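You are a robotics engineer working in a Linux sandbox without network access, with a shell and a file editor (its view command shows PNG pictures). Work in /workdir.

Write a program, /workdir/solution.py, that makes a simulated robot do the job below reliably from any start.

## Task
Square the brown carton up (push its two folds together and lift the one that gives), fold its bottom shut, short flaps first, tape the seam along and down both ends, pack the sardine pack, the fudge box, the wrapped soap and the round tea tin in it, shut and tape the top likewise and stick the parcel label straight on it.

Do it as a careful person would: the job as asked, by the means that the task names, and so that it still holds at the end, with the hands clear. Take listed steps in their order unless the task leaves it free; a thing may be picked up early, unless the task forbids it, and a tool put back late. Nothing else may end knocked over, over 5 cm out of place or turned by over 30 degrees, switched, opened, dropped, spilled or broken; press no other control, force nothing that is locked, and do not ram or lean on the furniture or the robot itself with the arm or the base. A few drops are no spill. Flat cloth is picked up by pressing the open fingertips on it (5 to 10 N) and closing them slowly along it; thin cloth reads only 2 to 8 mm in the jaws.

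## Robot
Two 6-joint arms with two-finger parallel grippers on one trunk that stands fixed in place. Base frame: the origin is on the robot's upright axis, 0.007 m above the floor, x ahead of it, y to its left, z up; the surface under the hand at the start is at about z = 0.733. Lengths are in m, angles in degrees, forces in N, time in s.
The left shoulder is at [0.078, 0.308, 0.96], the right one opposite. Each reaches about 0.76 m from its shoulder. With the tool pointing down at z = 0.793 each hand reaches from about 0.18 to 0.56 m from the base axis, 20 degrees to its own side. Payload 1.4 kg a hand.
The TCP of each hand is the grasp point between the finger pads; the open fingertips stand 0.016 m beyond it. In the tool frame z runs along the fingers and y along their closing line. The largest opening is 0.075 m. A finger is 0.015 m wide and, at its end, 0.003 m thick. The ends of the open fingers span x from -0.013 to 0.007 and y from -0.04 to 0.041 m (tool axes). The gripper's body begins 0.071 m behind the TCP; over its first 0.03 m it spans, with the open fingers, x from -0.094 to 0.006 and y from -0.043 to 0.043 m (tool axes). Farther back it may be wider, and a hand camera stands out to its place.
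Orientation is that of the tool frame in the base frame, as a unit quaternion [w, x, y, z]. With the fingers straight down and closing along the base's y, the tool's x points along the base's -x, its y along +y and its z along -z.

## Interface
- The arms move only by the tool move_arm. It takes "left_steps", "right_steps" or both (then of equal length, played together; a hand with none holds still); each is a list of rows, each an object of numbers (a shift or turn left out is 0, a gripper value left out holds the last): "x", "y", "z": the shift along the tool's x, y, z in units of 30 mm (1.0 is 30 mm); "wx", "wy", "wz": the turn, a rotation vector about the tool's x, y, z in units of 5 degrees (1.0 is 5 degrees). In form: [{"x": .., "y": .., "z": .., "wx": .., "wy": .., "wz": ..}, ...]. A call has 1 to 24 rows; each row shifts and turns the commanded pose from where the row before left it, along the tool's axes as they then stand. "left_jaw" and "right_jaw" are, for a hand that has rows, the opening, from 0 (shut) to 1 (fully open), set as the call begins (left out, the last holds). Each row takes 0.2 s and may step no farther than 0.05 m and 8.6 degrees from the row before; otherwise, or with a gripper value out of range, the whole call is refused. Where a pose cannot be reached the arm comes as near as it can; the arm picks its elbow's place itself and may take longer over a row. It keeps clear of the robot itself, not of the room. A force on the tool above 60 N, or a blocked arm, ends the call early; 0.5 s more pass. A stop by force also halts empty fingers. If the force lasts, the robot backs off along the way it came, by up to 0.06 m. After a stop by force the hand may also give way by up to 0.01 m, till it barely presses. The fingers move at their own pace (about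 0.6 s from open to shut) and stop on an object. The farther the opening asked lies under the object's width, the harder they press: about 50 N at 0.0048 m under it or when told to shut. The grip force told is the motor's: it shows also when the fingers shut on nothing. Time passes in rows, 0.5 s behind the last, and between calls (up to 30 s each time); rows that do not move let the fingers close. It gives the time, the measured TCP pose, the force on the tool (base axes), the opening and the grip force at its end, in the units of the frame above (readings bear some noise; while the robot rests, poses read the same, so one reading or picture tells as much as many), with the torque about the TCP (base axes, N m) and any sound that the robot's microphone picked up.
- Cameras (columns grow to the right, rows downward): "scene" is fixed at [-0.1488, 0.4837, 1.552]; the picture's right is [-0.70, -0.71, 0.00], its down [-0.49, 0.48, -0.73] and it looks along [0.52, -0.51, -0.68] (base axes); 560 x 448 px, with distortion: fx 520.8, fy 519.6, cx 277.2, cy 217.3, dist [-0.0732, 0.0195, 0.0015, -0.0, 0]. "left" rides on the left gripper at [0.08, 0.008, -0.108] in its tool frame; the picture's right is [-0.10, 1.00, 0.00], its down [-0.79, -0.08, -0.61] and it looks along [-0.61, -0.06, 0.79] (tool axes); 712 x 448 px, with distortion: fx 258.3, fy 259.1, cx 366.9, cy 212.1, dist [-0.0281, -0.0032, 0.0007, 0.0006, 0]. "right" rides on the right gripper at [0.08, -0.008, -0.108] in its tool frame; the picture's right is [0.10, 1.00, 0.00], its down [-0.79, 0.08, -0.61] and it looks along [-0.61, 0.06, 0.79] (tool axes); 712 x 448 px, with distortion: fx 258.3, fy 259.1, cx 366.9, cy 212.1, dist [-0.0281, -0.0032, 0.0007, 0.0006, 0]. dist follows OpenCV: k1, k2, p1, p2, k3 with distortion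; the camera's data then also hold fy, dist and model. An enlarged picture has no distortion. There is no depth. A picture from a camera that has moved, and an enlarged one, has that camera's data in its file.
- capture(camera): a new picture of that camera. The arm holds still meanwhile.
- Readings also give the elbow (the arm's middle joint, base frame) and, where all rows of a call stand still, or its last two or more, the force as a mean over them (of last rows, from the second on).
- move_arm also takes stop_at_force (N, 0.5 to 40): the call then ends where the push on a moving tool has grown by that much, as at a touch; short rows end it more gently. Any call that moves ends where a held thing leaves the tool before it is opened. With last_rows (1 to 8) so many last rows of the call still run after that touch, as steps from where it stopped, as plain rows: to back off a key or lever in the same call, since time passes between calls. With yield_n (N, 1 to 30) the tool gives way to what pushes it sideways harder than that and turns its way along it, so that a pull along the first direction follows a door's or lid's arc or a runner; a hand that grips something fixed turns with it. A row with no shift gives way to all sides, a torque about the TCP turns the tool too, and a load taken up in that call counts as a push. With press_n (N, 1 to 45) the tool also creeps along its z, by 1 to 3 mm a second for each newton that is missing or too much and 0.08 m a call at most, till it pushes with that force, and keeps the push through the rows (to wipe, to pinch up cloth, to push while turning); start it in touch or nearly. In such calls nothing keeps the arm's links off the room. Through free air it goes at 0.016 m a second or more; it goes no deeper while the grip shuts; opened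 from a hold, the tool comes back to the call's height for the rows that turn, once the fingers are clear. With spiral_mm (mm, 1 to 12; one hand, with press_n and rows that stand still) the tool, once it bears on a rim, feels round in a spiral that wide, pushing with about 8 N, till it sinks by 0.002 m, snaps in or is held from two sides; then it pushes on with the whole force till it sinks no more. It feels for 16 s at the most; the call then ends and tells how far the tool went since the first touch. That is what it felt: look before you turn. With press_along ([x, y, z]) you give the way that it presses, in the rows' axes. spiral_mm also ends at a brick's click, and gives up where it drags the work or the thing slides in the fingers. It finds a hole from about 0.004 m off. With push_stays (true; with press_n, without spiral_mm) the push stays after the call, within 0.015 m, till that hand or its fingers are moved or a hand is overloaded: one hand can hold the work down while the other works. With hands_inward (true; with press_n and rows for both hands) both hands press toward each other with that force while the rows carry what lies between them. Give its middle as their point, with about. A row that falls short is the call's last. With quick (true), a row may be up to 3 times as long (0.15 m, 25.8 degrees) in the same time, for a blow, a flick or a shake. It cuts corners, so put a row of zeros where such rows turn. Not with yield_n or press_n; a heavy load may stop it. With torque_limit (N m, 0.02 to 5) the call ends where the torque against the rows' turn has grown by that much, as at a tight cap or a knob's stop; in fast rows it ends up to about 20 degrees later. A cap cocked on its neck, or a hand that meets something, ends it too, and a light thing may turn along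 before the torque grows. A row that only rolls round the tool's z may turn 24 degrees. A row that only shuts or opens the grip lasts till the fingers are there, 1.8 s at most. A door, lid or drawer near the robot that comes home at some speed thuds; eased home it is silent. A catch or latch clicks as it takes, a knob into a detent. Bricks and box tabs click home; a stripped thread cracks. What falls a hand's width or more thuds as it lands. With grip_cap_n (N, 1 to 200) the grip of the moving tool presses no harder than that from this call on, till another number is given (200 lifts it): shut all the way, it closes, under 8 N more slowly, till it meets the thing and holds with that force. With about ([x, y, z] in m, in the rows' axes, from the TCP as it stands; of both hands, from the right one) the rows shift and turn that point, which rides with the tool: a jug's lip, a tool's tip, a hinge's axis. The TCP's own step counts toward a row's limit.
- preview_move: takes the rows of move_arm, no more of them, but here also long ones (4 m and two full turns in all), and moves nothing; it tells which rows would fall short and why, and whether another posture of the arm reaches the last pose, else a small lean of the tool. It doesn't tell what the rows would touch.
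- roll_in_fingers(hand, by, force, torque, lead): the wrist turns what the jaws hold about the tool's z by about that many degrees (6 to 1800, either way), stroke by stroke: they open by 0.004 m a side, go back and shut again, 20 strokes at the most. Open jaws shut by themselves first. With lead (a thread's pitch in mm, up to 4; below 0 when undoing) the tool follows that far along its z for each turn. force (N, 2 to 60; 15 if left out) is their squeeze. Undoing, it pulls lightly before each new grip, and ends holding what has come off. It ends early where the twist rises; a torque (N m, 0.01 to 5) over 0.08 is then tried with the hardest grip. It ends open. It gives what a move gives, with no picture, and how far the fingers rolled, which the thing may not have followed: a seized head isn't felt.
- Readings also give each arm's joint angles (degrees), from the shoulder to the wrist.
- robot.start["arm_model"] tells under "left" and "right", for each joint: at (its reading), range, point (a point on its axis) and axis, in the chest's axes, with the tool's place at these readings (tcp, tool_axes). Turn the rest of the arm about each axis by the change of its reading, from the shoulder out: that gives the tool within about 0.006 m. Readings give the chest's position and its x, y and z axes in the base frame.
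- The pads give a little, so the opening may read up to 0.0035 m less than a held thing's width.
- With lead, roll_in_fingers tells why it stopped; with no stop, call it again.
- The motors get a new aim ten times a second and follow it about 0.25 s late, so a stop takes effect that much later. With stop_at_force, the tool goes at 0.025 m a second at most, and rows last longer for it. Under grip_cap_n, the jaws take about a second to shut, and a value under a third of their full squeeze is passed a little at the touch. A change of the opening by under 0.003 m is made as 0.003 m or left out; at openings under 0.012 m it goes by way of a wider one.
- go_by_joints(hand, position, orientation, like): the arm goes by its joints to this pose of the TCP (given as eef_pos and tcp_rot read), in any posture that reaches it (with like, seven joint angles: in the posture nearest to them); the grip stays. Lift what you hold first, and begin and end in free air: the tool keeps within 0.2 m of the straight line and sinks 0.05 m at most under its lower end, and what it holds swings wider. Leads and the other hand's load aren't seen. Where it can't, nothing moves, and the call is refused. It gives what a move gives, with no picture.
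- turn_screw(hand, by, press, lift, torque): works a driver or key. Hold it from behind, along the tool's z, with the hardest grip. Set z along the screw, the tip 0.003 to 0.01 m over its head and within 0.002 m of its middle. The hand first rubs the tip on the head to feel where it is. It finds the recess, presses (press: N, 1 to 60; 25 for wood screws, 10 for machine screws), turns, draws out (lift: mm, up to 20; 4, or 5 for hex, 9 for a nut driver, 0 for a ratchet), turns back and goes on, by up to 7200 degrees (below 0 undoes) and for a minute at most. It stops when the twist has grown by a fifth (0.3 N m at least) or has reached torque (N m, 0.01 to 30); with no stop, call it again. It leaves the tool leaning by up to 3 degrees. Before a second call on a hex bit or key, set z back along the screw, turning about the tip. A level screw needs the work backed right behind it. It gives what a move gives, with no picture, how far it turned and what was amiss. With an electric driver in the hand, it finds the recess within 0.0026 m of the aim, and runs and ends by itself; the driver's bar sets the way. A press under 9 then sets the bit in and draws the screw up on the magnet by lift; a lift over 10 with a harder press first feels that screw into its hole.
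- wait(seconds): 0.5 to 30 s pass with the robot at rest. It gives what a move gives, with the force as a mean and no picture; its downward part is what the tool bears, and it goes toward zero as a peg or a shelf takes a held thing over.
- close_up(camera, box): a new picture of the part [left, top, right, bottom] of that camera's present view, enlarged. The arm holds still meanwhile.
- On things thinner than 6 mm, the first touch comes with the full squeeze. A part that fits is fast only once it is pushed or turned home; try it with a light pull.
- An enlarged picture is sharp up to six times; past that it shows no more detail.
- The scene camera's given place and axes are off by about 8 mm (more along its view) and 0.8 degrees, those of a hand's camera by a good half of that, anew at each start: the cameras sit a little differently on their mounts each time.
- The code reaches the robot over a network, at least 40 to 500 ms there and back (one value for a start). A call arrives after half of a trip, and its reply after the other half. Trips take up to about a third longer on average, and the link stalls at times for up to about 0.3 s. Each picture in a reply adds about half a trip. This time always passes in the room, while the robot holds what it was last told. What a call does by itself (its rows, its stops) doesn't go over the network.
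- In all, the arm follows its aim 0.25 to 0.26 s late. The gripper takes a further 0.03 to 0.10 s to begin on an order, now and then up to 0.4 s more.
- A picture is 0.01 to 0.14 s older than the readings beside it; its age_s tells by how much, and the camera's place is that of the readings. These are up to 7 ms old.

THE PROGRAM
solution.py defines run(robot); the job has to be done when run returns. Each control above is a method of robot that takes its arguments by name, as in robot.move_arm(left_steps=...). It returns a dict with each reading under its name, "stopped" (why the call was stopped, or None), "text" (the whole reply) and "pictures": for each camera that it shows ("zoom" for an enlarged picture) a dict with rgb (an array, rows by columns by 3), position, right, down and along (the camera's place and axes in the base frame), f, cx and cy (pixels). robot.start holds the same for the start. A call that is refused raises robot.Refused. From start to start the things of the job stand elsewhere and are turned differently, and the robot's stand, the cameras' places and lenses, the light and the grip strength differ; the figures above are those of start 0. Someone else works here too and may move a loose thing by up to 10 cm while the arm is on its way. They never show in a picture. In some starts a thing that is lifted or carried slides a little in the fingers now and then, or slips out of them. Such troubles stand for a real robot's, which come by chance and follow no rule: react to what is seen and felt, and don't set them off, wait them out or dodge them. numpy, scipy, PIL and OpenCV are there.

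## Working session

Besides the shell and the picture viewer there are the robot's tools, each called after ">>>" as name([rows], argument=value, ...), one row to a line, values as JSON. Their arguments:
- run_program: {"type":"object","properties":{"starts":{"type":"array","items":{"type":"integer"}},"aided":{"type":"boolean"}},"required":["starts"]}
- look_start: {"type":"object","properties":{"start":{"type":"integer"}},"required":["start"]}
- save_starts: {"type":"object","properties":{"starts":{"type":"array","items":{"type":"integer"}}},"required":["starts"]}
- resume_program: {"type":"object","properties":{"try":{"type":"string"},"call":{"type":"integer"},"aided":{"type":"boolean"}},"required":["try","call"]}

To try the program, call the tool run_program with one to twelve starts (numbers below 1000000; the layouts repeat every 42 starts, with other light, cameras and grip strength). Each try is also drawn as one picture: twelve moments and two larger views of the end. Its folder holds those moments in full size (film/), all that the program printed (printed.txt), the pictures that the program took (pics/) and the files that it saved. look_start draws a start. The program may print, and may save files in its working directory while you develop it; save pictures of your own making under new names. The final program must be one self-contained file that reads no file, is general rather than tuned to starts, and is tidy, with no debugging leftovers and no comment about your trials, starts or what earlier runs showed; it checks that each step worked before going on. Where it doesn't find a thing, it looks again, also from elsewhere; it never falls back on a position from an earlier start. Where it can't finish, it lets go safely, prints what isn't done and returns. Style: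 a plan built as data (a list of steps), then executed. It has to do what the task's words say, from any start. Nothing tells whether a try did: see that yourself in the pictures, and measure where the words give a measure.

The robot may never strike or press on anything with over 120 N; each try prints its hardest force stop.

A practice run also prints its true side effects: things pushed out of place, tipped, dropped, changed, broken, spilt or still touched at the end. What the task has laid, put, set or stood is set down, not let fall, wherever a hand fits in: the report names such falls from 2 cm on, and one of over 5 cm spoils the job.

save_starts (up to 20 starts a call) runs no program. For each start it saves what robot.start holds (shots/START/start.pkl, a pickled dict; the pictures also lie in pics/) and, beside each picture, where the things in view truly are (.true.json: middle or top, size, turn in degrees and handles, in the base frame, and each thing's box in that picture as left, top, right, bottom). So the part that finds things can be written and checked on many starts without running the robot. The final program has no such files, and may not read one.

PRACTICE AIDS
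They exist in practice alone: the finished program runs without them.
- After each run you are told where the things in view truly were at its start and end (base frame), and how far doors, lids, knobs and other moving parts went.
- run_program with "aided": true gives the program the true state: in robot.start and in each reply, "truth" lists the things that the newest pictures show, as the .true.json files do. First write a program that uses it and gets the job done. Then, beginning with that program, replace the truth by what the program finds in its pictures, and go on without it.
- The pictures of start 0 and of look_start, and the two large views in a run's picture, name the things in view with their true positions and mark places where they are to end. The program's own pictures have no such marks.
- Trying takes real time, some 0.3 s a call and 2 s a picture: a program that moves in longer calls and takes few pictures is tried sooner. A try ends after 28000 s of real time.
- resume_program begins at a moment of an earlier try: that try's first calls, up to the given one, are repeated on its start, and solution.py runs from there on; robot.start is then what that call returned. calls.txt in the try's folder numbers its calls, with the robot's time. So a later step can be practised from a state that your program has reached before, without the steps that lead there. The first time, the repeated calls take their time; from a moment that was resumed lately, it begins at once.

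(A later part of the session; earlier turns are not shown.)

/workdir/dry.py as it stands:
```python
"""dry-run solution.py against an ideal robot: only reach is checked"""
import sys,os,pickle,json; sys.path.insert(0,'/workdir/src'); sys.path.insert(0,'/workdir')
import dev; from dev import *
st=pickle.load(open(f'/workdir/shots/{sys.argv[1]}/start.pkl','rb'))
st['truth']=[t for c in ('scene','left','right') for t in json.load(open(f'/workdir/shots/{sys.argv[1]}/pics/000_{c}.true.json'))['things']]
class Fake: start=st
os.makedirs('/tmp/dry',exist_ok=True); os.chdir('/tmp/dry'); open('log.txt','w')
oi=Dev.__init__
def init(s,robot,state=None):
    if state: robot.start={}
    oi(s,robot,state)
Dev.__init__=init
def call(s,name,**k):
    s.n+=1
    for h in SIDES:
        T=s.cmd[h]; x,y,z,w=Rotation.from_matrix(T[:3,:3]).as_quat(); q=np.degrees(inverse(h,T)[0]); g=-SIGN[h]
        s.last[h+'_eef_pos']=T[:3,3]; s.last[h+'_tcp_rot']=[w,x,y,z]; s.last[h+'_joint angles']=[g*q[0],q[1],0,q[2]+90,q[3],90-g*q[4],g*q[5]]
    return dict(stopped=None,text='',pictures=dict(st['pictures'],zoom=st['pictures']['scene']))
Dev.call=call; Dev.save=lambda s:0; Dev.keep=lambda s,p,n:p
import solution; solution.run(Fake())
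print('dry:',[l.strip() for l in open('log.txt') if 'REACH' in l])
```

```bash
cd /workdir && cat p/harness.py build.py mk.sh t/dry.py t/gcost.py t/nd.py
```

```text
"""development harness: logging, truth comparison, overlays, checkpoints for resume"""
import os,glob,pickle,time,json,traceback
import trace_dev
from models import *
from PIL import Image
TRUE={'tape gun':'blue tape gun','tea tin':'round tea tin','feeder':'parcel label','label':'parcel label','leaflet':'carton leaflet'}
class H: ck=None; n=0; stop=99; fails=0; most=99; index=0; T={}; job=None; t0=time.time(); c0=time.process_time(); k=0; pics=True; shots=[]
def write(s):
    with open('log.txt','a') as f: print(H.n,s,file=f)
def note(r):
    for t in r.get('truth',[]): H.T[t['name'].replace('brown carton ','')]=dict(t,n=H.n)
def on_call(rig,name,r):
    H.n+=1; note(r)
    if 'left_eef_pos' in r and name not in('capture','close_up'):
        with open('read.txt','a') as f: print(H.n,*[f"{s[0]} {np.round(1000*np.array(r[s+'_eef_pos'])).astype(int).tolist()} q {np.round(np.delete(r[s+'_joint angles'],2)).astype(int).tolist()} F {np.round(r[s+'_contact_force']).astype(int).tolist()} w {1000*r[s+'_grip_width']:.1f} {r[s+'_gripper_force']:.0f}".replace(',','') for s in SIDES],file=f)
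    ex=[l[:150] for l in r['text'].split('\n') if l and not l.startswith(('time','stops so far','stopped in','left_','right_','chest','taken','heard')) and 'joints allow' not in l and 'times; it has' not in l]
    snd=[l[7:] for l in r['text'].split('\n') if l.startswith('heard')]
    if snd and 'rip' not in snd[0] and 'snap' not in snd[0]: log('  HEARD',snd)
    if (ex and name!='close_up') or r['stopped']: log('  call',name,r['stopped'],ex)
    for k,p in r.get('pictures',{}).items():
        with open(f'shot{H.n:03d}.pkl','wb') as f: pickle.dump(dict(pic=p,last={a:b for a,b in (r if 'left_eef_pos' in r else rig.reply).items() if a!='pictures'},T=H.T,trim=rig.trim),f)
def true_carton(T=None):
    T=T or H.T; ws=[(T[w+' wall']['n'],T[w+' wall']['now'] if w!='back' else 180-T[w+' wall']['now']) for w in ('left','right','back') if w+' wall' in T]
    if not ws: return None
    form=np.array([max(ws)[1]]+[T.get(f'{w} {e} flap',{'now':0})['now'] for w,e in HINGES[1:]]); A=[];B=[];n=[]
    for k,s in carton_plates(Thing(pose(),form)).items():
        name='brown carton' if k=='front' else k+' wall' if isinstance(k,str) else f'{k[0]} {k[1]} flap'
        if name in T: A.append(s.pose[:3,3]);B.append(T[name]['centre']);n.append(T[name]['n'])
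    m=np.array(n)>=sorted(n)[-3]; A=np.array(A)[m];B=np.array(B)[m]
    R=Rotation.align_vectors(B-B.mean(0),A-A.mean(0))[0].as_matrix()
    return Thing(pose(B.mean(0)-R@A.mean(0),R),form)
def true_thing(name):
    if name=='carton': return true_carton()
    t=H.T.get(TRUE.get(name,name))
    if t is None or name=='leaflet': return None
    T=pose(t['centre'],rot(Z,t['yaw']+90*(name in('feeder','label'))))
    return Thing(T@pose([.1405,-.0495,0]) if name=='tape gun' else T,[t['size'][0]/2/GOODS[name][1][0]] if name in GOODS else [])
def say_carton(c): B=c.pose; return (mm(B[:3,3]-[0,0,H.job.table]),'yaw',round(heading(B[:3,0])),'roll',round(math.degrees(math.atan2(B[2,1],B[2,2]))),'pitch',round(math.degrees(math.asin(B[2,0]))),'c',round(c.form[0]),'top',np.round(c.form[1:5]),'bot',np.round(c.form[5:]))
def truth(tag='',name='carton'):
    t=true_thing(name)
    if t is None: return log('   ',tag) if tag else None
    log('   ',tag,'TRUE',*(say_carton(t) if name=='carton' else (name,mm(t.pose[:3,3]-[0,0,H.job.table]),round(heading(t.pose[:3,0])),'tilt',H.T[TRUE.get(name,name)].get('tilt'))))
def draw(view,eye,solids):
    img=view.rgb.copy(); img[view.clear<0.5]=img[view.clear<0.5]*[1,1,0.8]+[0,0,35]
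    P,o,w,inner=outline(view,eye,solids,TRUNK[:1],0.008)
    for (u,v),i in zip(view.project(P,eye),inner): cv2.circle(img,(int(u*16),int(v*16)),12,(255,255,0) if i else (0,255,0),-1,cv2.LINE_AA,4)
    return img,len(P)
def on_fit(name,views,eyes,solids,score):
    if not H.pics: return
    I=[draw(v,e,solids) for v,e in zip(views,eyes)]
    if len(I)>3: I=sorted(I,key=lambda i:-i[1])[:3]
    h=max(i[0].shape[0] for i in I); img=np.hstack([np.pad(i[0],((0,h-i[0].shape[0]),(0,0),(0,0))) for i in I]); H.k+=1
    cv2.putText(img,f'{H.n} {name} {score:.2f}',(5,25),0,0.8,(255,255,255),2); Image.fromarray(img).save(f'o{H.n:03d}_{H.k:03d}_{name.replace(" ","")}.jpg',quality=90)
def on_seen(job,name,views,seen):
    on_fit(name,views,seen.fit.eyes,shape(name,seen.thing),seen.score); t=true_thing(name); s=seen.thing; e=()
    if t is not None:
        dy=wrap(heading(s.pose[:3,0])-heading(t.pose[:3,0]),180 if name in GOODS else 360)*(name!='tea tin')
        e=('ERR',mm(s.pose[:3,3]-t.pose[:3,3]),round(dy,1),np.round(np.array(s.form)-(t.form if name!='label' else 0),2 if name in GOODS else 0))
    log('  seen',name,'%.2f/%.2f'%(seen.score,seen.fit.match),seen.fit.count,*(say_carton(s) if name=='carton' else (mm(s.pose[:3,3]-[0,0,job.table]),round(heading(s.pose[:3,0])))),*e)
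def on_held(name,thing):
    t=H.T.get(TRUE.get(name,name))
    if t is None or H.n-t['n']>3: return ''
    if name!='tape gun': return 'ERR',mm(thing.pose[:3,3]-t['centre'])
    G=thing.pose; e=apply(G,[-.1405,.0495,0])-t['centre']; e2=apply(G,[-.234,.0326,0])-t.get('handles',[[0,0,0]])[0]
    return 'ERR',mm(e),'roller',mm(2.5*e-1.5*e2)
def key(r): return np.r_[r['time'],r['left_joint angles'],r['right_joint angles']]
def checkpoint(job,index,label=''):
    d={k:v for k,v in job.__dict__.items() if k!='robot'}; d['reply']={k:v for k,v in job.reply.items() if k!='pictures'}
    with open(f'ck{H.n:04d}.pkl','wb') as f: pickle.dump(key(job.reply),f); pickle.dump((d,index,H.n,H.T),f)
    log('STEP',index,label,'| sim',round(job.reply['time']),'wall',round(time.time()-H.t0),'cpu',round(time.process_time()-H.c0)); return index>=H.stop
def on_failed(job,n,label,failure):
    log('FAILED',label,failure if type(failure).__name__=='Failed' else 'CRASH '+repr(failure),[f'{f.name}:{f.lineno}' for f in traceback.extract_tb(failure.__traceback__)[1:]]); H.fails+=1
    job.look(); truth('at failure'); return H.fails>=H.most
def restore(job):
    H.job=job; trace_dev.hooks.update(log=write,call=on_call,fit=on_fit,seen=on_seen,truth=truth,held=on_held,checkpoint=checkpoint,failed=on_failed,start=lambda:H.index); r=job.robot.start; index=0; name=''
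    if r['time']>0:
        fs=sorted(glob.glob('/workdir/runs/*_'+os.getcwd().split('_')[-1]+'/ck????.pkl'))[::-1]
        fs=[H.ck] if H.ck else fs
        e=[np.abs(pickle.load(open(f,'rb'))-key(r)).sum() for f in fs]; name=fs[int(np.argmin(e))],min(e)
        with open(name[0],'rb') as f: pickle.load(f); d,index,H.n,H.T=pickle.load(f)
        job.__dict__.update(dict(dict(shut=set(),packed={}),**d))
    note(r); log('begin',time.strftime('%X'),name); H.index=index; return index
def begin(cls,robot):
    if robot.start['time']>0: job=cls.__new__(cls); job.robot=robot
    else: job=cls(robot)
    return job,restore(job)
"""build.py [out]: join p/*.py into one self-contained file, without the development lines (#D)."""
import re, sys, ast
ORDER = "geometry arms sight models rig planner survey handler mover former closer turner gunner taper packer labeller job".split()
HEAD = '''"""Forms a carton, tapes its bottom, packs four goods in it, shuts and tapes its top, and labels it.

Things are found by fitting their outlines to the pictures. Each move is chosen among many candidates, by reach and clearance.
The job is PLAN, at the end of this file: a list of steps, each of which checks its result and is tried again if it fails.
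"""
'''
parts = []
for m in ORDER:
    lines = [l for l in open(f"/workdir/p/{m}.py").read().split("\n") if not l.rstrip().endswith("#D") and not re.fullmatch(r"from (%s) import \*" % "|".join(ORDER), l)]
    parts.append("\n".join(lines).strip("\n"))
s = re.sub(r"\n{4,}", "\n\n\n", HEAD + "\n\n\n".join(parts) + "\n")
tree = ast.parse(s)
names = [n.id for n in ast.walk(tree) if isinstance(n, ast.Name) and isinstance(n.ctx, ast.Load)] + [n.attr for n in ast.walk(tree) if isinstance(n, ast.Attribute)]
assert not {"log", "mm", "peek", "why", "WHYS", "open"} & {n.id for n in ast.walk(tree) if isinstance(n, ast.Name)}
top = [n.name for n in tree.body if isinstance(n, (ast.FunctionDef, ast.ClassDef))] + [t.id for n in tree.body if isinstance(n, ast.Assign) for a in n.targets for t in ast.walk(a) if isinstance(t, ast.Name)]
methods = [f.name for c in tree.body if isinstance(c, ast.ClassDef) for f in c.body if isinstance(f, ast.FunctionDef) and f.name != "__init__"]
print("twice:", {n for n in top if top.count(n) > 1}, {n for n in methods if methods.count(n) > 1}, "unused:", [n for n in top + methods if n not in names and n != "run"])
out = sys.argv[1] if len(sys.argv) > 1 else "/workdir/solution.py"
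open(out, "w").write(s); print(out, s.count("\n"), "lines")
#!/bin/bash
# mk.sh [stop index] [most failures] : write the dev stub as solution.py (modules are frozen in a snapshot so that p/ may be edited during a run)
S=/workdir/snap/$(date +%s); mkdir -p $S; cp /workdir/p/*.py $S
cat > /workdir/solution.py <<F
import os; os.environ['OPENBLAS_NUM_THREADS']='1'
import sys; sys.path.insert(0,'$S')
from job import *
import harness
def run(robot):
    harness.H.stop,harness.H.most=${1:-99},${2:-99}
    j,i=harness.begin(Job,robot)
    try: log('LEFT',[s.what for s in j.carry_out(PLAN)][:1])
    except Exception: log('CRASH',harness.traceback.format_exc()[-900:])
F
from common import *
from survey import *
import copy
LAY=pickle.load(open('/workdir/t/lay.pkl','rb')); st=pickle.load(open('/workdir/shots/9/start.pkl','rb'))
def make(cls,n):
    class Fake:
        start=st; Refused=KeyError; t=0
        def move_arm(s,**k):
            s.t+=.7+.2*max([len(b) for a,b in k.items() if 'steps' in a]+[0]); r=dict(j.reply,stopped=None,text='',time=s.t)
            for h in SIDES:
                T=AS_READ[h].forward(j.aim[h]); r[h+'_eef_pos']=T[:3,3]; r[h+'_tcp_rot']=np.roll(Rotation.from_matrix(T[:3,:3]).as_quat(),1)
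                if h+'_jaw' in k: r[h+'_grip_width']=max(k[h+'_jaw']*.075,getattr(j,'fake_width',.003))
            return r
        wait=move_arm
    class Dry(cls):
        def shoot(s,*a,**k): pass
        look=shoot
        def watch(s,*g,**k):
            if g: s.things['carton']=g[0]
            return s.carton
        def close_look(s,side,name): j.fake_width=2*GOODS[name][1][1] if name in GOODS else .022; return True
        def review(s): pass
        def check_held(s,side): pass
        def pinch(s,*a): j.fake_width=.003; cls.pinch(s,*a)
    j=Dry(Fake()); j.table,j.things=copy.deepcopy(LAY[n]); j.home=dict(j.things)
    feet=corners([s for s in j.solids() if s.colour]); j.free=cv2.convexHull(feet[feet[:,2]<j.table+.02,:2].astype(np.float32))[:,0].astype(float)
    j.step_back(); return j
def from_ck(cls,path):
    j=make(cls,3)
    with open('/workdir/runs/'+path,'rb') as f: pickle.load(f); d=pickle.load(f)[0]
    j.__dict__.update(d); return j
def replay(cls,run,n,count=3):
    """A job in the state of the last checkpoint before call n, with the readings and the last pictures of call n; its real watch() is j.real_watch."""
    import harness,os,types
    ck=[f for f in sorted(glob.glob(f'/workdir/runs/{run}/ck*.pkl')) if int(f[-8:-4])<=n][-1]
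    j=from_ck(cls,ck[14:]); shots=[]
    for k in range(n-count+1,n+1):
        d=pickle.load(open(f'/workdir/runs/{run}/shot{k:03d}.pkl','rb')); r=j.reply=d['last']; p=d['pic']
        cam=min(SIDES,key=lambda s:np.linalg.norm(np.array(r[s+'_eef_pos'])-p['position'])); cam=cam if np.linalg.norm(np.array(r[cam+'_eef_pos'])-p['position'])<.2 else 'scene'
        shots.append(j.snapshot(cam,p))
    j.restart(*SIDES); harness.H.T=d['T']; harness.H.job=j; j.true=harness.true_carton()
    j.look=lambda *a,**k:[j.view(s) for s in shots]; j.real_watch=types.MethodType(cls.watch,j); return j
from dry import *
from job import *
import sys
for n in map(int,sys.argv[1:]) if sys.argv[1:] else sorted(LAY):
    j=make(Job,n); j.things.pop('carton')
    o=[]
    for t in (True,False):
        r=j.pick_plan('right',Errand('tape gun',*gun_grips(t))); o.append((round(r[0],1),WHYS[r[0]][2:] if r[0]>3 else ''))
    if o[0][0]>2.5: print(n,mm(apply(j.gun.pose@GUN_HOLD,0*X)[:2]),round(heading(j.gun.pose[:3,0])),*o)
from dry import *
from job import *
import trace_dev,sys
L=[]; trace_dev.hooks.update(log=lambda s:L.append(s))
def parts(j,c):
    l,r=j.fold_pushes(c,(FLAT,25,60,88),GOODS); h=j.straddle(c,(25,60,100),but=GOODS)
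    s=j.stand_plan(bent(c,{"corner":94}),j.arms["right"].inverse(h.poses[-1])[0],but=GOODS,most=2)[1]
    return [round(float(x),1) for x in (overhung(ground(c.pose,0)@SLAB_MIDDLE),l.cost,r.cost,h.cost,s.cost)],[WHYS[x.cost][2:] for x in (l,r,h,s) if x.cost>3]
def slab(c): G=ground(c.pose,0)@SLAB_MIDDLE; return '%d %d %d'%(*mm(G[:2,3]),heading(G[:3,0]))
if __name__=='__main__':
  I=[]
  for n in map(int,sys.argv[2:]):
    t=time.process_time(); j=make(Job,n); L.clear(); trail=[]
    w=j.watch
    def watch(*a,**k): c=w(*a,**k); trail.append(c); return c
    j.watch=watch; j.effort=lambda s:np.zeros(3)
    for attempt in range(3):
        try: j.lay_handy(attempt)
        except Failed as e: L.append('FAILED %s'%e); j.load={s:Load() for s in SIDES}; j.step_back(); continue
        if j.opening_cost(j.carton)<6: break
    print(n,[slab(c) for c in trail],*parts(j,j.carton),'with goods',[round(c.cost,1) for c in j.fold_pushes(j.carton,(FLAT,25,60,88))],'moved',sum('put ' in l for l in L),[l for l in L if 'FAILED' in l],'cpu',round(time.process_time()-t),flush=True)
    I.append(topview(j.things,[Solid(ground(c.pose,0)@SLAB_MIDDLE,SLAB,(200,200,255)) for c in trail[:-1]],str(n),300))
  sheet(I,3,out='/workdir/v/%s.png'%sys.argv[1])
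```

```bash
cd /workdir && cat t/gc2.py && cat p/taper.py p/turner.py
```

```text
from dry import *
from job import *
for n,d in ((25,0),(33,0),(25,.04)):
    j=make(Job,n); j.things.pop('carton'); j.things['tape gun']=Thing(pose([.5*d,-.86*d,0])@j.gun.pose)
    for lean in (9,15,21,27,33,39):
        tilt,ahead,tw=grid(range(-5,46,5),(1,-1),(0,-8,8)).T
        G=pose(-0.004 * Z, rot(Y, -tilt) @ axes(-Z, ahead[:, None] * X))
        P=j.gun.pose@GUN_HOLD@pose(.0003*lean*Z,rot(Z,tw)@rot(X,-lean))@G
        c=j.choose('right',[Stage(pose(.045*Z)@P@pose(-.025*Z),.046,j.solids()),Stage(P,.046,j.solids('tape gun'))],np.abs(tw)/10)
        print(n,d,lean,round(c.cost,1),tilt[c.index],ahead[c.index],tw[c.index],WHYS[c.cost][2:])
from gunner import *

# ---------------------------------------------------------------- taping

# The roller's way: along the seam and above it, the gun's backward lean, and the push along the seam and upward.
# It goes lightly round the edges, where a push would make it jump.
END = LENGTH / 2 + CARD / 2 + ROLLER
TAPE_WAY = np.array([(-END - 0.05, -0.03, 12, 0, 0), (-END - 0.004, -0.068, 12, 0, 0), (-END, -0.068, 12, 6.2, 0), (-END, -0.011, 12, 6.2, 0),
                     (-END, -0.013, 12, 1, 0), (-END + 0.002, 0.015, 14, 0.5, 0), (-0.107, ROLLER + 0.002, 16, 0.5, 0),
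                     (-0.107, ROLLER, 16, 0.5, -6), (-0.116, ROLLER, 16, 0, -6), (0.01, ROLLER, 16, 0.7, -6),
                     (0.092, ROLLER, -25, 0.7, -6), (0.114, ROLLER, -30, 0, -6), (0.114, ROLLER, -30, 0, -1), (END + 0.002, 0.012, -40, 0, 0),
                     (END + 0.002, -0.016, -45, 0, 0), (END, -0.016, -45, -5.4, 0), (END, -0.068, -45, -5.4, 0), (END + 0.004, -0.068, -45, 0, 0),
                     (END + 0.045, -0.066, -31, 0, 0)])

# The way's stretches: from which row to which, and how often the tape is heard to pay out if it sticks all along: one way, and to and fro.
UP_WALL, OVER_EDGE, FIRST_HALF = (0, 3, 3, 3), (3, 8, 0, 0), (8, 9, 6, 11)
SECOND_HALF, DOWN_WALL, CUT = (9, 11, 5, 9), (11, 16, 3, 3), (16, 18, 0, 0)
HANDOVER = SECOND_HALF[0]

# The left hand holds first on both long flaps, then beside the seam; steeply and with both pads, else it slides or digs in.
# The jaws' opening; and the choices for the far fingertip's place along and across the seam, and the hand's heading, tilt and roll.
FIRST_HOLD = OPEN, grid((0.065, 0.08), [-OPEN / 2], [0], range(0, 37, 4), [180])
SECOND_HOLD = 0.055, grid((0.06, 0.08, 0.1), [-0.074], range(50, 91, 5), (31, 35, 39), [0])


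def gun_poses(S, way):
    return S @ pose(way[:, :1] * X + way[:, 1:2] * Z, rot(Y, -way[:, 2]) @ axes(Y, -Z))


class Taper(Gunner):
    """Tapes a seam with the gun in the right hand, while the left one holds the carton."""

    def taping(self):
        """The errand of taking the gun in a grip that reaches all along the seam."""
        grips, prefer = gun_grips(True)
        stages = [Stage(gun @ GUN_HOLD @ grips @ turn(Y, slid), 0, ()) for gun in gun_poses(seam_frame(self.carton), TAPE_WAY) for slid in (-3, 3)]
        prefer = prefer + np.minimum(2 * self.rate("right", stages, stay=0), DOABLE)
        return Errand("tape gun", grips, prefer - prefer.min())

    def hold_for(self, S, moments, opening, choices):
        """The left hand's best way to press on the shut carton while the gun passes."""
        along, _, head, tilt, roll = choices.T
        turns, solids = rot(Z, -head) @ rot(Y, 180 + tilt) @ rot(Z, roll), self.solids("carton", "tape gun")
        poses = S @ tip_at(choices[:, :3] * [1, 1, 0] + opening / 2 * np.abs(turns[:, :, 1]) * [-1, 1, 0], turns)
        stages = [Stage(P, opening, solids + gun, other=q) for P, some in ((pose(0.075 * Z) @ poses, moments[:1]), (poses, moments)) for gun, q in some]
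        return self.choose("left", stages, ((tilt - 25) / 30) ** 2 + 10 * (along - along.min()))

    def tape_plan(self, carton, grip):
        """The right hand's way with the gun, and the left hand's two holds."""
        S, held = seam_frame(carton), balls_round(shape("tape gun", Thing(pose())), grip)
        guns = gun_poses(S, TAPE_WAY)
        way = self.choose("right", [Stage(gun @ grip, 0.022, self.solids("carton", "tape gun"), held=held) for gun in guns], stay=0)
        bulk = [solid._replace(half=np.add(solid.half, 0.012 * bool(solid.colour))) for solid in shape("tape gun", Thing(pose()))]
        passing = [(moved(gun, bulk), q) for gun, q in zip(guns, self.arms["right"].inverse(way.poses)[0])][HANDOVER:]
        return way, self.hold_for(S, passing[:1], *FIRST_HOLD), self.hold_for(S, passing, *SECOND_HOLD)

    def set_for_taping(self, attempt, end):
        """Set the carton so that the gun gets all along its seam. If the gun is in the hand already, it is put back for this only at need."""
        def cost(carton, grip=GUN_HOLD @ gun_grips(True)[0][2]):
            return max(0, np.dot([choice.cost for choice in self.tape_plan(carton, grip)], [3, 1, 1]) - 3.5)

        if self.load["right"].name:
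            folded = flap_angles(self.watch(free=["left"]), LONG, end).min() > AJAR - 5
            if folded and cost(self.carton, inv(self.load["right"].thing.pose)) < 2 * FAIR:
                return
            self.return_gun(0)
            if not folded:
                raise Failed("a long flap has risen")
        elif self.gun_amiss()[0] > 0.1 and attempt < 2:
            self.return_gun(0)
        self.set_handy(attempt, TAPING, further_cost=cost)

    def roll(self, S, way):
        """Run the roller through these rows of its way. Where it presses, it follows the card as that yields, and is held back if it runs ahead."""
        grip, plane = inv(self.load["right"].thing.pose), S[:3, :3:2]
        for start, goal in zip(way, way[1:]):
            for step in np.linspace(start, goal, int(np.linalg.norm((goal - start)[:2]) / 0.017) + 2)[1:]:
                gun, push, inward = gun_poses(S, step[None])[0], plane @ step[3:], plane @ np.sign(np.trunc(step[3:] / 3))
                sunk = np.clip((self.point("right") - gun[:3, 3]) @ inward, -0.006, 0.014) if self.push["right"] @ inward > 3 else 0.006
                onward = plane @ np.sign(np.trunc((goal - start)[:2] / 0.01)) * inward.any()
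                gun = pose(sunk * inward + 0.8 * min(0, self.lag("right") @ onward) * onward) @ gun
                heard = len(self.sounds)  #D
                self.creep({"right": gun @ grip}, 0.004, 2, 4, {"right": unit(push)}, speed=0.04, push={"right": push})
                log("     roll", mm(step[:2]), mm(apply(inv(S), self.point("right"))), (self.effort("right") @ S[:3, :3]).round(), self.sounds[heard:].replace("heard: ", ""))  #D
                if self.opening("right") < 0.012:
                    raise Failed("the tape gun slipped out of the jaws")
                if inward.any() and np.linalg.norm(self.lag("right")) > 0.022:
                    raise Failed("the tape gun's roller left its way")

    def lay_tape(self, S, *stretches):
        """Roll along stretches, and to and fro over each, more firmly, if too little tape paid out. Gives whether it stuck all along."""
        stuck = True
        for first, last, once, twice in stretches:
            way = TAPE_WAY[first:last + 1]
            self.roll(S, way)
            log("   rips", self.sounds.count("rip"), "of", once)  #D
            if self.sounds.count("rip") < once:
                firm, self.sounds = way[np.abs(way[:, 3:] - way[-1, 3:]).max(1) < 1] * [1, 1, 1, 1.25, 1.4], ""
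                back = np.where(np.abs(firm[:, 3:4]) < 1, [1, 1, 1, -1, 1], 1) * firm
                self.roll(S, [*back[::-1], *firm])
                log("   again", self.sounds.count("rip"))  #D
                stuck &= self.sounds.count("rip") >= twice
            self.sounds = ""
        return stuck

    def tape(self, attempt, end):
        """Press the long flaps shut, and lay tape up one end of the carton, along the seam and down the other end."""
        self.shut.discard(end)
        if not self.load["right"].name:
            self.take_gun(self.taping())
        for _ in range(2):
            way, first, second = self.tape_plan(self.watch(free=["left"]), inv(self.load["right"].thing.pose))
            log("   tape", why(way, first, second))  #D
            self.come_to([way, first], (None, OPEN))
            self.check_held("right")
        self.move({"left": pose(0.035 * Z) @ first.poses[1]}, 0.05)
        self.creep({"left": first.poses[1]}, 0.005, 2, loose={"left": Z}, speed=GENTLY, push={"left": -20 * Z})
        carton = self.watch(bent(self.carton, {(wall, end): 90 for wall in WALLS}), free=())
        if flap_angles(carton, LONG, end).min() < 78:
            raise Failed("the long flaps did not go down")
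        S, self.things["carton"] = seam_frame(carton), bent(carton, {(wall, end): 90 for wall in WALLS})
        self.shut.add(end)
        self.load["right"] = self.load["right"]._replace(point=self.load["right"].thing.pose[:3, 3])
        self.sounds = ""
        stuck = self.lay_tape(S, UP_WALL, OVER_EDGE, FIRST_HALF)
        self.ease(*SIDES, right=-6 * Z)
        self.move({"left": first.poses[0]}, 0.05)
        second = self.tape_plan(self.watch(free=()), inv(self.load["right"].thing.pose))[2]
        log("   second", why(second))  #D
        self.come_to([second], SECOND_HOLD[:1])
        self.move({"left": pose(0.03 * Z) @ second.poses[1]})
        self.creep({"left": second.poses[1]}, 0.004, 2, loose={"left": Z}, speed=0.035)
        self.move({"left": second.poses[1]}, rest=3, push={"left": (0.7 * len(self.packed) - 20) * Z})
        S = seam_frame(self.watch(free=()))
        stuck &= self.lay_tape(S, SECOND_HALF, DOWN_WALL, CUT)
        self.load["right"] = self.load["right"]._replace(point=TIP)
        self.lift_off("left")
        log("   lifted off", mm(self.lag("left")), self.effort("left").round())  #D
        self.lookout("left", S[:3, 3], 0.5, 0.45)
        if not stuck:
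            raise Failed("the tape did not stick all along")
from closer import *

# ---------------------------------------------------------------- moving the carton between both hands

CLAMP = 11

# Held at this point of its short walls, the carton swings open end up and hangs aslant. It needs this height to swing.
PIVOT, SWING = np.array([0, 0.022, 0.039]), 0.172


class Turner(Closer):
    """Moves the carton, once its folded flaps have stiffened it, clamped between the shut fingertips."""

    def clamp_for(self, cartons, pivot):
        """The best way for both hands to press on the short walls, at this point of them, while the carton goes through these states."""
        solids, choices, others = self.solids("carton"), [], ()
        for side in SIDES:
            normals = [SIGN[side] * seam_frame(carton)[:3, 0] for carton in cartons]
            facing = normals[0] @ ANY_TURN
            stages = []
            for carton, normal in zip(cartons, normals):
                turns = rot(Z, heading(normal) - heading(normals[0])) @ ANY_TURN
                poses = tip_at(apply(carton.pose, pivot) + (LENGTH + CARD) / 2 * normal, turns) @ pose(np.tanh(8 * facing) * [0.008, 0.003, 0])
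                stages.append(Stage(poses, 0, solids, shape("carton", carton)))
            before, after = (Stage(pose(0.045 * normals[n]) @ stages[n].poses, 0, solids + stages[n].touched) for n in (0, -1))
            stages = [before, *stages, after]
            stages[:len(others)] = [stage._replace(other=q) for stage, q in zip(stages, others)]
            choices.append(self.choose(side, stages, 3 * (facing[:, 2] + 0.75) ** 2 + 4 * np.maximum(0, np.abs(facing[:, 0]) - 0.6)))
            others = self.arms[side].inverse(choices[-1].poses)[0]
        return choices

    def clamp_through(self, cartons, choices):
        """Clamp the carton, take it through its states, and let it go."""
        self.come_to(choices)
        self.check_still(cartons[0], 0.008)
        self.creep({c.side: blend(c.poses[0], c.poses[1], np.array([0.75])) for c in choices}, 0.003, 2, 4, speed=0.06)
        self.move({c.side: c.poses[1] for c in choices}, GENTLY)
        for n, carton in enumerate(cartons):
            along, aloft = seam_frame(carton)[:3, 0], 0 < n < len(cartons) - 1 and not self.packed
            self.load = {side: Load(weight=aloft * CARTON_WEIGHT / 2) for side in SIDES}
            self.creep({c.side: c.poses[n + 1] for c in choices}, 0.006, 1 + (n > 0), 4, speed=0.05, rest=3,
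                       push={side: -SIGN[side] * CLAMP * along for side in SIDES})
            self.things["carton"] = carton
            self.shoot("scene")  #D
            peek("truth", (mm(carton.pose[:3, 3] - self.table * Z), [(mm(self.lag(s)), self.effort(s).round()) for s in SIDES]))  #D
            if np.linalg.norm(self.point("left") - self.point("right")) < LENGTH - 0.025:
                raise Failed("the carton slipped from between the hands")
        self.ease(*SIDES)
        self.move({c.side: c.poses[-1] for c in choices}, 0.06)
        self.step_back()

    def shift(self, carton, places, costs, further_cost=lambda there: 0):
        """Move the carton by the best of these poses, the first of which leaves it in place. Packed, it is slid; else it is lifted."""
        def plan(n):
            if n == 0:
                return further_cost(carton), ([], [])
            goal = places[n] @ carton.pose
            way = blend(carton.pose, goal, np.array([0.5])) if self.packed else pose(0.012 * Z) @ blend(carton.pose, goal, np.array([0, 1]))
            cartons = [carton._replace(pose=P) for P in (carton.pose, *way, goal)]
            choices = self.clamp_for(cartons, -0.005 * Z if self.packed else np.sign(goal[2, 2]) * 0.012 * Z)
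            return max(FAIR, *(c.cost for c in choices)) - FAIR + further_cost(cartons[-1]), (cartons, choices)

        cartons, choices = cheapest_of(costs, plan, 25)[1]
        log("   shift", costs[0], further_cost(carton), costs.min(), *((why(*choices), mm(cartons[-1].pose[:2, 3]), heading(cartons[-1].pose[:3, 0]), further_cost(cartons[-1])) if cartons else ()))  #D
        if cartons:
            self.clamp_through(cartons, choices)
            far, turned = gap(self.watch().pose, cartons[-1].pose)
            if far > 0.02 or turned > 4.5 or further_cost(self.carton) > further_cost(cartons[-1]) + 1.5:
                raise Failed("the carton is not where it was put")

    def set_handy(self, attempt, yaw=FOLDING, **options):
        """Move the carton to where the hands can best work on it, with its length at this heading, unless it stands about so."""
        carton = self.watch()
        places, cost = self.work_spots([carton], yaw, 0.0125)
        cost[0] -= 0.6 + attempt ** 2
        self.shift(carton, places, cost, **options)

    def turn_over(self, attempt):
        """Lift the carton by its open end, so that it swings round, and set it down on its taped bottom."""
        carton = self.watch()
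        if carton.pose[2, 2] > 0.9:
            return
        upright = resting(carton._replace(pose=ground(carton.pose, 0)), self.table)
        places, cost = self.work_spots([upright])

        def plan(n):
            goal, way = places[n // 2] @ upright.pose, (1, -1)[n % 2]
            pivot, edge = PIVOT * [1, way, 1], np.array([0, -way * (WIDTH + CARD) / 2, -(HEIGHT + CARD) / 2])
            landing = goal @ pose(edge, rot(X, way * np.array([38, 26, 13, 0]))) @ pose(-edge)
            swings = pose([*apply(carton.pose, pivot)[:2], self.table + SWING], upright.pose[:3, :3] @ rot(X, way * np.array([32, -10, 80, 120]))) @ pose(-pivot)
            cartons = [carton._replace(pose=P) for P in (carton.pose, swings[0], pose(0.02 * Z) @ landing[0], *landing)]
            choices = self.clamp_for(cartons, pivot)
            room = self.crowding(np.r_[swings, landing], shape("carton", carton._replace(pose=pose())), self.solids("carton"), 0.025, 1).max()
            return room + sum(c.cost for c in choices), (cartons, choices)

        cost, (cartons, choices) = cheapest_of(np.repeat(cost, 2) + np.random.default_rng(attempt).uniform(0, 0.3, 2 * len(cost)), plan, 10)
        log("   turn", cost, why(*choices), mm(cartons[-1].pose[:2, 3]), heading(cartons[-1].pose[:3, 0]))  #D
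        self.clamp_through(cartons, choices)
        if self.find_carton().pose[2, 2] < 0.9:
            raise Failed("the carton did not land on its bottom")
```

```bash
cd /workdir && sed -n 1,75p p/models.py; grep -n "def hand_parts" -A14 p/arms.py; cat t/tv.py
```

```text
from sight import *

# ---------------------------------------------------------------- the things' shapes

# A thing's form is the list of values that its shape takes besides its pose.
Thing = namedtuple("Thing", "pose form", defaults=((),))

# The carton's frame rides on its front wall: origin in the middle of the squared carton, x along the seam,
# z towards its top. Its form is the corner's angle and those of its eight flaps, inward from straight.
LENGTH, WIDTH, HEIGHT, FLAP, CARD = 0.244, 0.174, 0.101, 0.085, 0.004
WALLS = ("left", "back", "right", "front")
SHORT, LONG = WALLS[::2], WALLS[1::2]
ENDS = {"top": 1, "bottom": -1}
HINGES = ["corner"] + [(wall, end) for end in ENDS for wall in WALLS]

# Colour, usual half sizes and number of sides.
GOODS = {"sardine pack": ("yellow", (0.052, 0.028, 0.0135), 4), "fudge box": ("purple", (0.05, 0.024, 0.018), 4),
         "wrapped soap": ("pink", (0.0385, 0.0245, 0.014), 4), "tea tin": ("green", (0.0255, 0.0255, 0.0195), 24)}

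# The tape gun's frame: origin in the roller, x away from the handle, y towards the roll.
ROLL, HANDLE, GUN_MIDDLE, ROLLER = np.array([-0.1073, 0.0578, 0.002]), np.array([-0.23, 0.031, 0]), np.array([-0.115, 0.045, 0]), 0.013
# It lies on either side, or stands on its roll and blade, its roll and handle, or its roller and handle: turns about its x and z.
GUN_STANCES = (0, 0), (180, 0), (-90, 25), (-90, -22), (90, 6)

# The label's frame: x from its free end towards the feeder's back. Its form is the angle by which it droops beyond the free end.
LABEL, LABEL_CREASE, FEEDER_HEIGHT = (0.057, 0.038, 0.0003), -0.015 * X, 0.0745


def carton_plates(carton):
    """Walls and flaps, each with x along the crease, y outward and z away from the middle or the crease."""
    B, form = carton
    turns = rot(Z, np.array([-form[0], 0, 180 - form[0], 180]))
    along, across = (LENGTH - CARD) * X / 2, (WIDTH - CARD) * turns[2, :, 0] / 2
    walls = B @ pose(np.array([along, across, -along, -across]) + across - (WIDTH - CARD) * Y / 2, turns) @ pose(CARD / 2 * Y)
    halves, rims = np.tile([WIDTH - CARD, LENGTH - CARD], 2) / 2, np.tile([HEIGHT / 2 - 0.0035, HEIGHT / 2], 2)
    plates = {wall: Solid(W, (half, CARD / 2, rim), "card") for wall, W, half, rim in zip(WALLS, walls, halves, rims)}
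    for (end, s), angles in zip(ENDS.items(), np.reshape(form[1:], (2, 4))):
        poses = walls @ np.diag([s, 1, s, 1]) @ pose(rims[:, None] * Z, rot(X, angles)) @ pose(FLAP / 2 * Z)
        plates.update({(wall, end): Solid(F, (half - 0.002, CARD / 2, FLAP / 2), "card") for wall, F, half in zip(WALLS, poses, halves)})
    return plates


def angle(carton, hinge):
    return carton.form[HINGES.index(hinge)]


def flap_angles(carton, walls, end):
    return np.array([angle(carton, (wall, end)) for wall in walls])


def bent(carton, angles):
    """The carton with other angles at some hinges."""
    return carton._replace(form=np.array([angles.get(hinge, now) for hinge, now in zip(HINGES, carton.form)], float))


def shape(name, thing):
    """The solids that make up a thing."""
    if name == "carton":
        return list(carton_plates(thing).values())
    if name in GOODS:
        colour, half, sides = GOODS[name]
        return [Solid(thing.pose @ pose((thing.form[0] - 1) * half[2] * Z), np.multiply(half, thing.form[0]), colour, sides)]
    if name == "label":
        return [Solid(thing.pose @ pose(LABEL_CREASE, rot(Y, droop)) @ pose(half * X), (abs(half), *LABEL[1:]), "white")
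                for half, droop in ((-0.021, 0), (0.036, thing.form[0]))]
    return moved(thing.pose, {
        "tape gun": [Solid(pose(ROLL), (0.053, 0.053, 0.024), "orange", 24), Solid(pose(ROLL), (0.0355, 0.0355, 0.026), "blue", 24),
                     Solid(pose([-0.125, 0.038, -0.0275]), (0.057, 0.032, 0.0015)), Solid(pose([-0.058, 0.028, -0.0275], rot(Z, -35)), (0.042, 0.016, 0.0015)),
                     Solid(pose(HANDLE), (0.0635, 0.011, 0.014), "blue"), Solid(pose([-0.022, 0.008, 0]), (0.035, 0.018, 0.027))],
        "feeder": [Solid(pose(), LABEL, "white"), Solid(pose([0.0305, 0, -0.038]), (0.053, 0.059, 0.0365), "dark")],
        "leaflet": [Solid(turn(Y, 29.5) @ pose(0.152 * Z), (0.001, 0.212, 0.152), "white"),
                    Solid(turn(Y, 29.5) @ pose([0.045, 0, 0.14]), (0.04, 0.19, 0.13))]}[name])


def gun_stance(table, roll, pitch):
30:def hand_parts(opening):
31-    """Balls (x, y, z, radius) in the tool frame that cover the two fingers, the body, the motor and the camera."""
32-    finger = []
33-    for s in (0.0, 0.2, 0.45, 0.7, 0.95):
34-        r = 0.0015 + 0.011 * s
35-        finger += [(x, opening / 2 + r, 0.0145 - 0.078 * s, r) for x in np.linspace(0.005 - r, r - 0.010 - 0.078 * s, 2 + (s > 0.5))]
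36-    return [np.array(finger), np.array(finger) * [1, -1, 1, 1],
37-            grid((-0.008, -0.044, -0.080), (-0.029, 0.029), [-0.085], [0.016]),
38-            grid([-0.044], [0], (-0.12, -0.15, -0.175), [0.032]),
39-            np.vstack([grid((0.005, 0.023, 0.041, 0.059), [0], [-0.122], [0.008]), (0.088, 0, -0.118, 0.018)])]
40-
41-
42-def carry(T, balls):
43-    """Centres of balls that ride on one pose or many."""
44-    return balls[:, :3] @ np.swapaxes(T[..., :3, :3], -1, -2) + T[..., None, :3, 3]
from dry import *
from job import *
I=[]
for n in sorted(LAY):
    th=LAY[n][1]; I.append(topview(th,tag=str(n),S=190)); G=ground(th['carton'].pose,0)@SLAB_MIDDLE; L=th['leaflet'].pose
    loc=lambda P:(*mm(apply(inv(G),P[:3,3])[:2]).astype(int),round(wrap(heading(P[:3,0])-heading(G[:3,0])+90,360)))
    print(n,'slab',mm(G[:2,3]),round(heading(G[:3,0])),'gun %d %d %d'%loc(th['tape gun'].pose),'feeder %d %d %d'%loc(th['feeder'].pose),'leaflet %d %d %d'%loc(L))
sheet(I,6)
```

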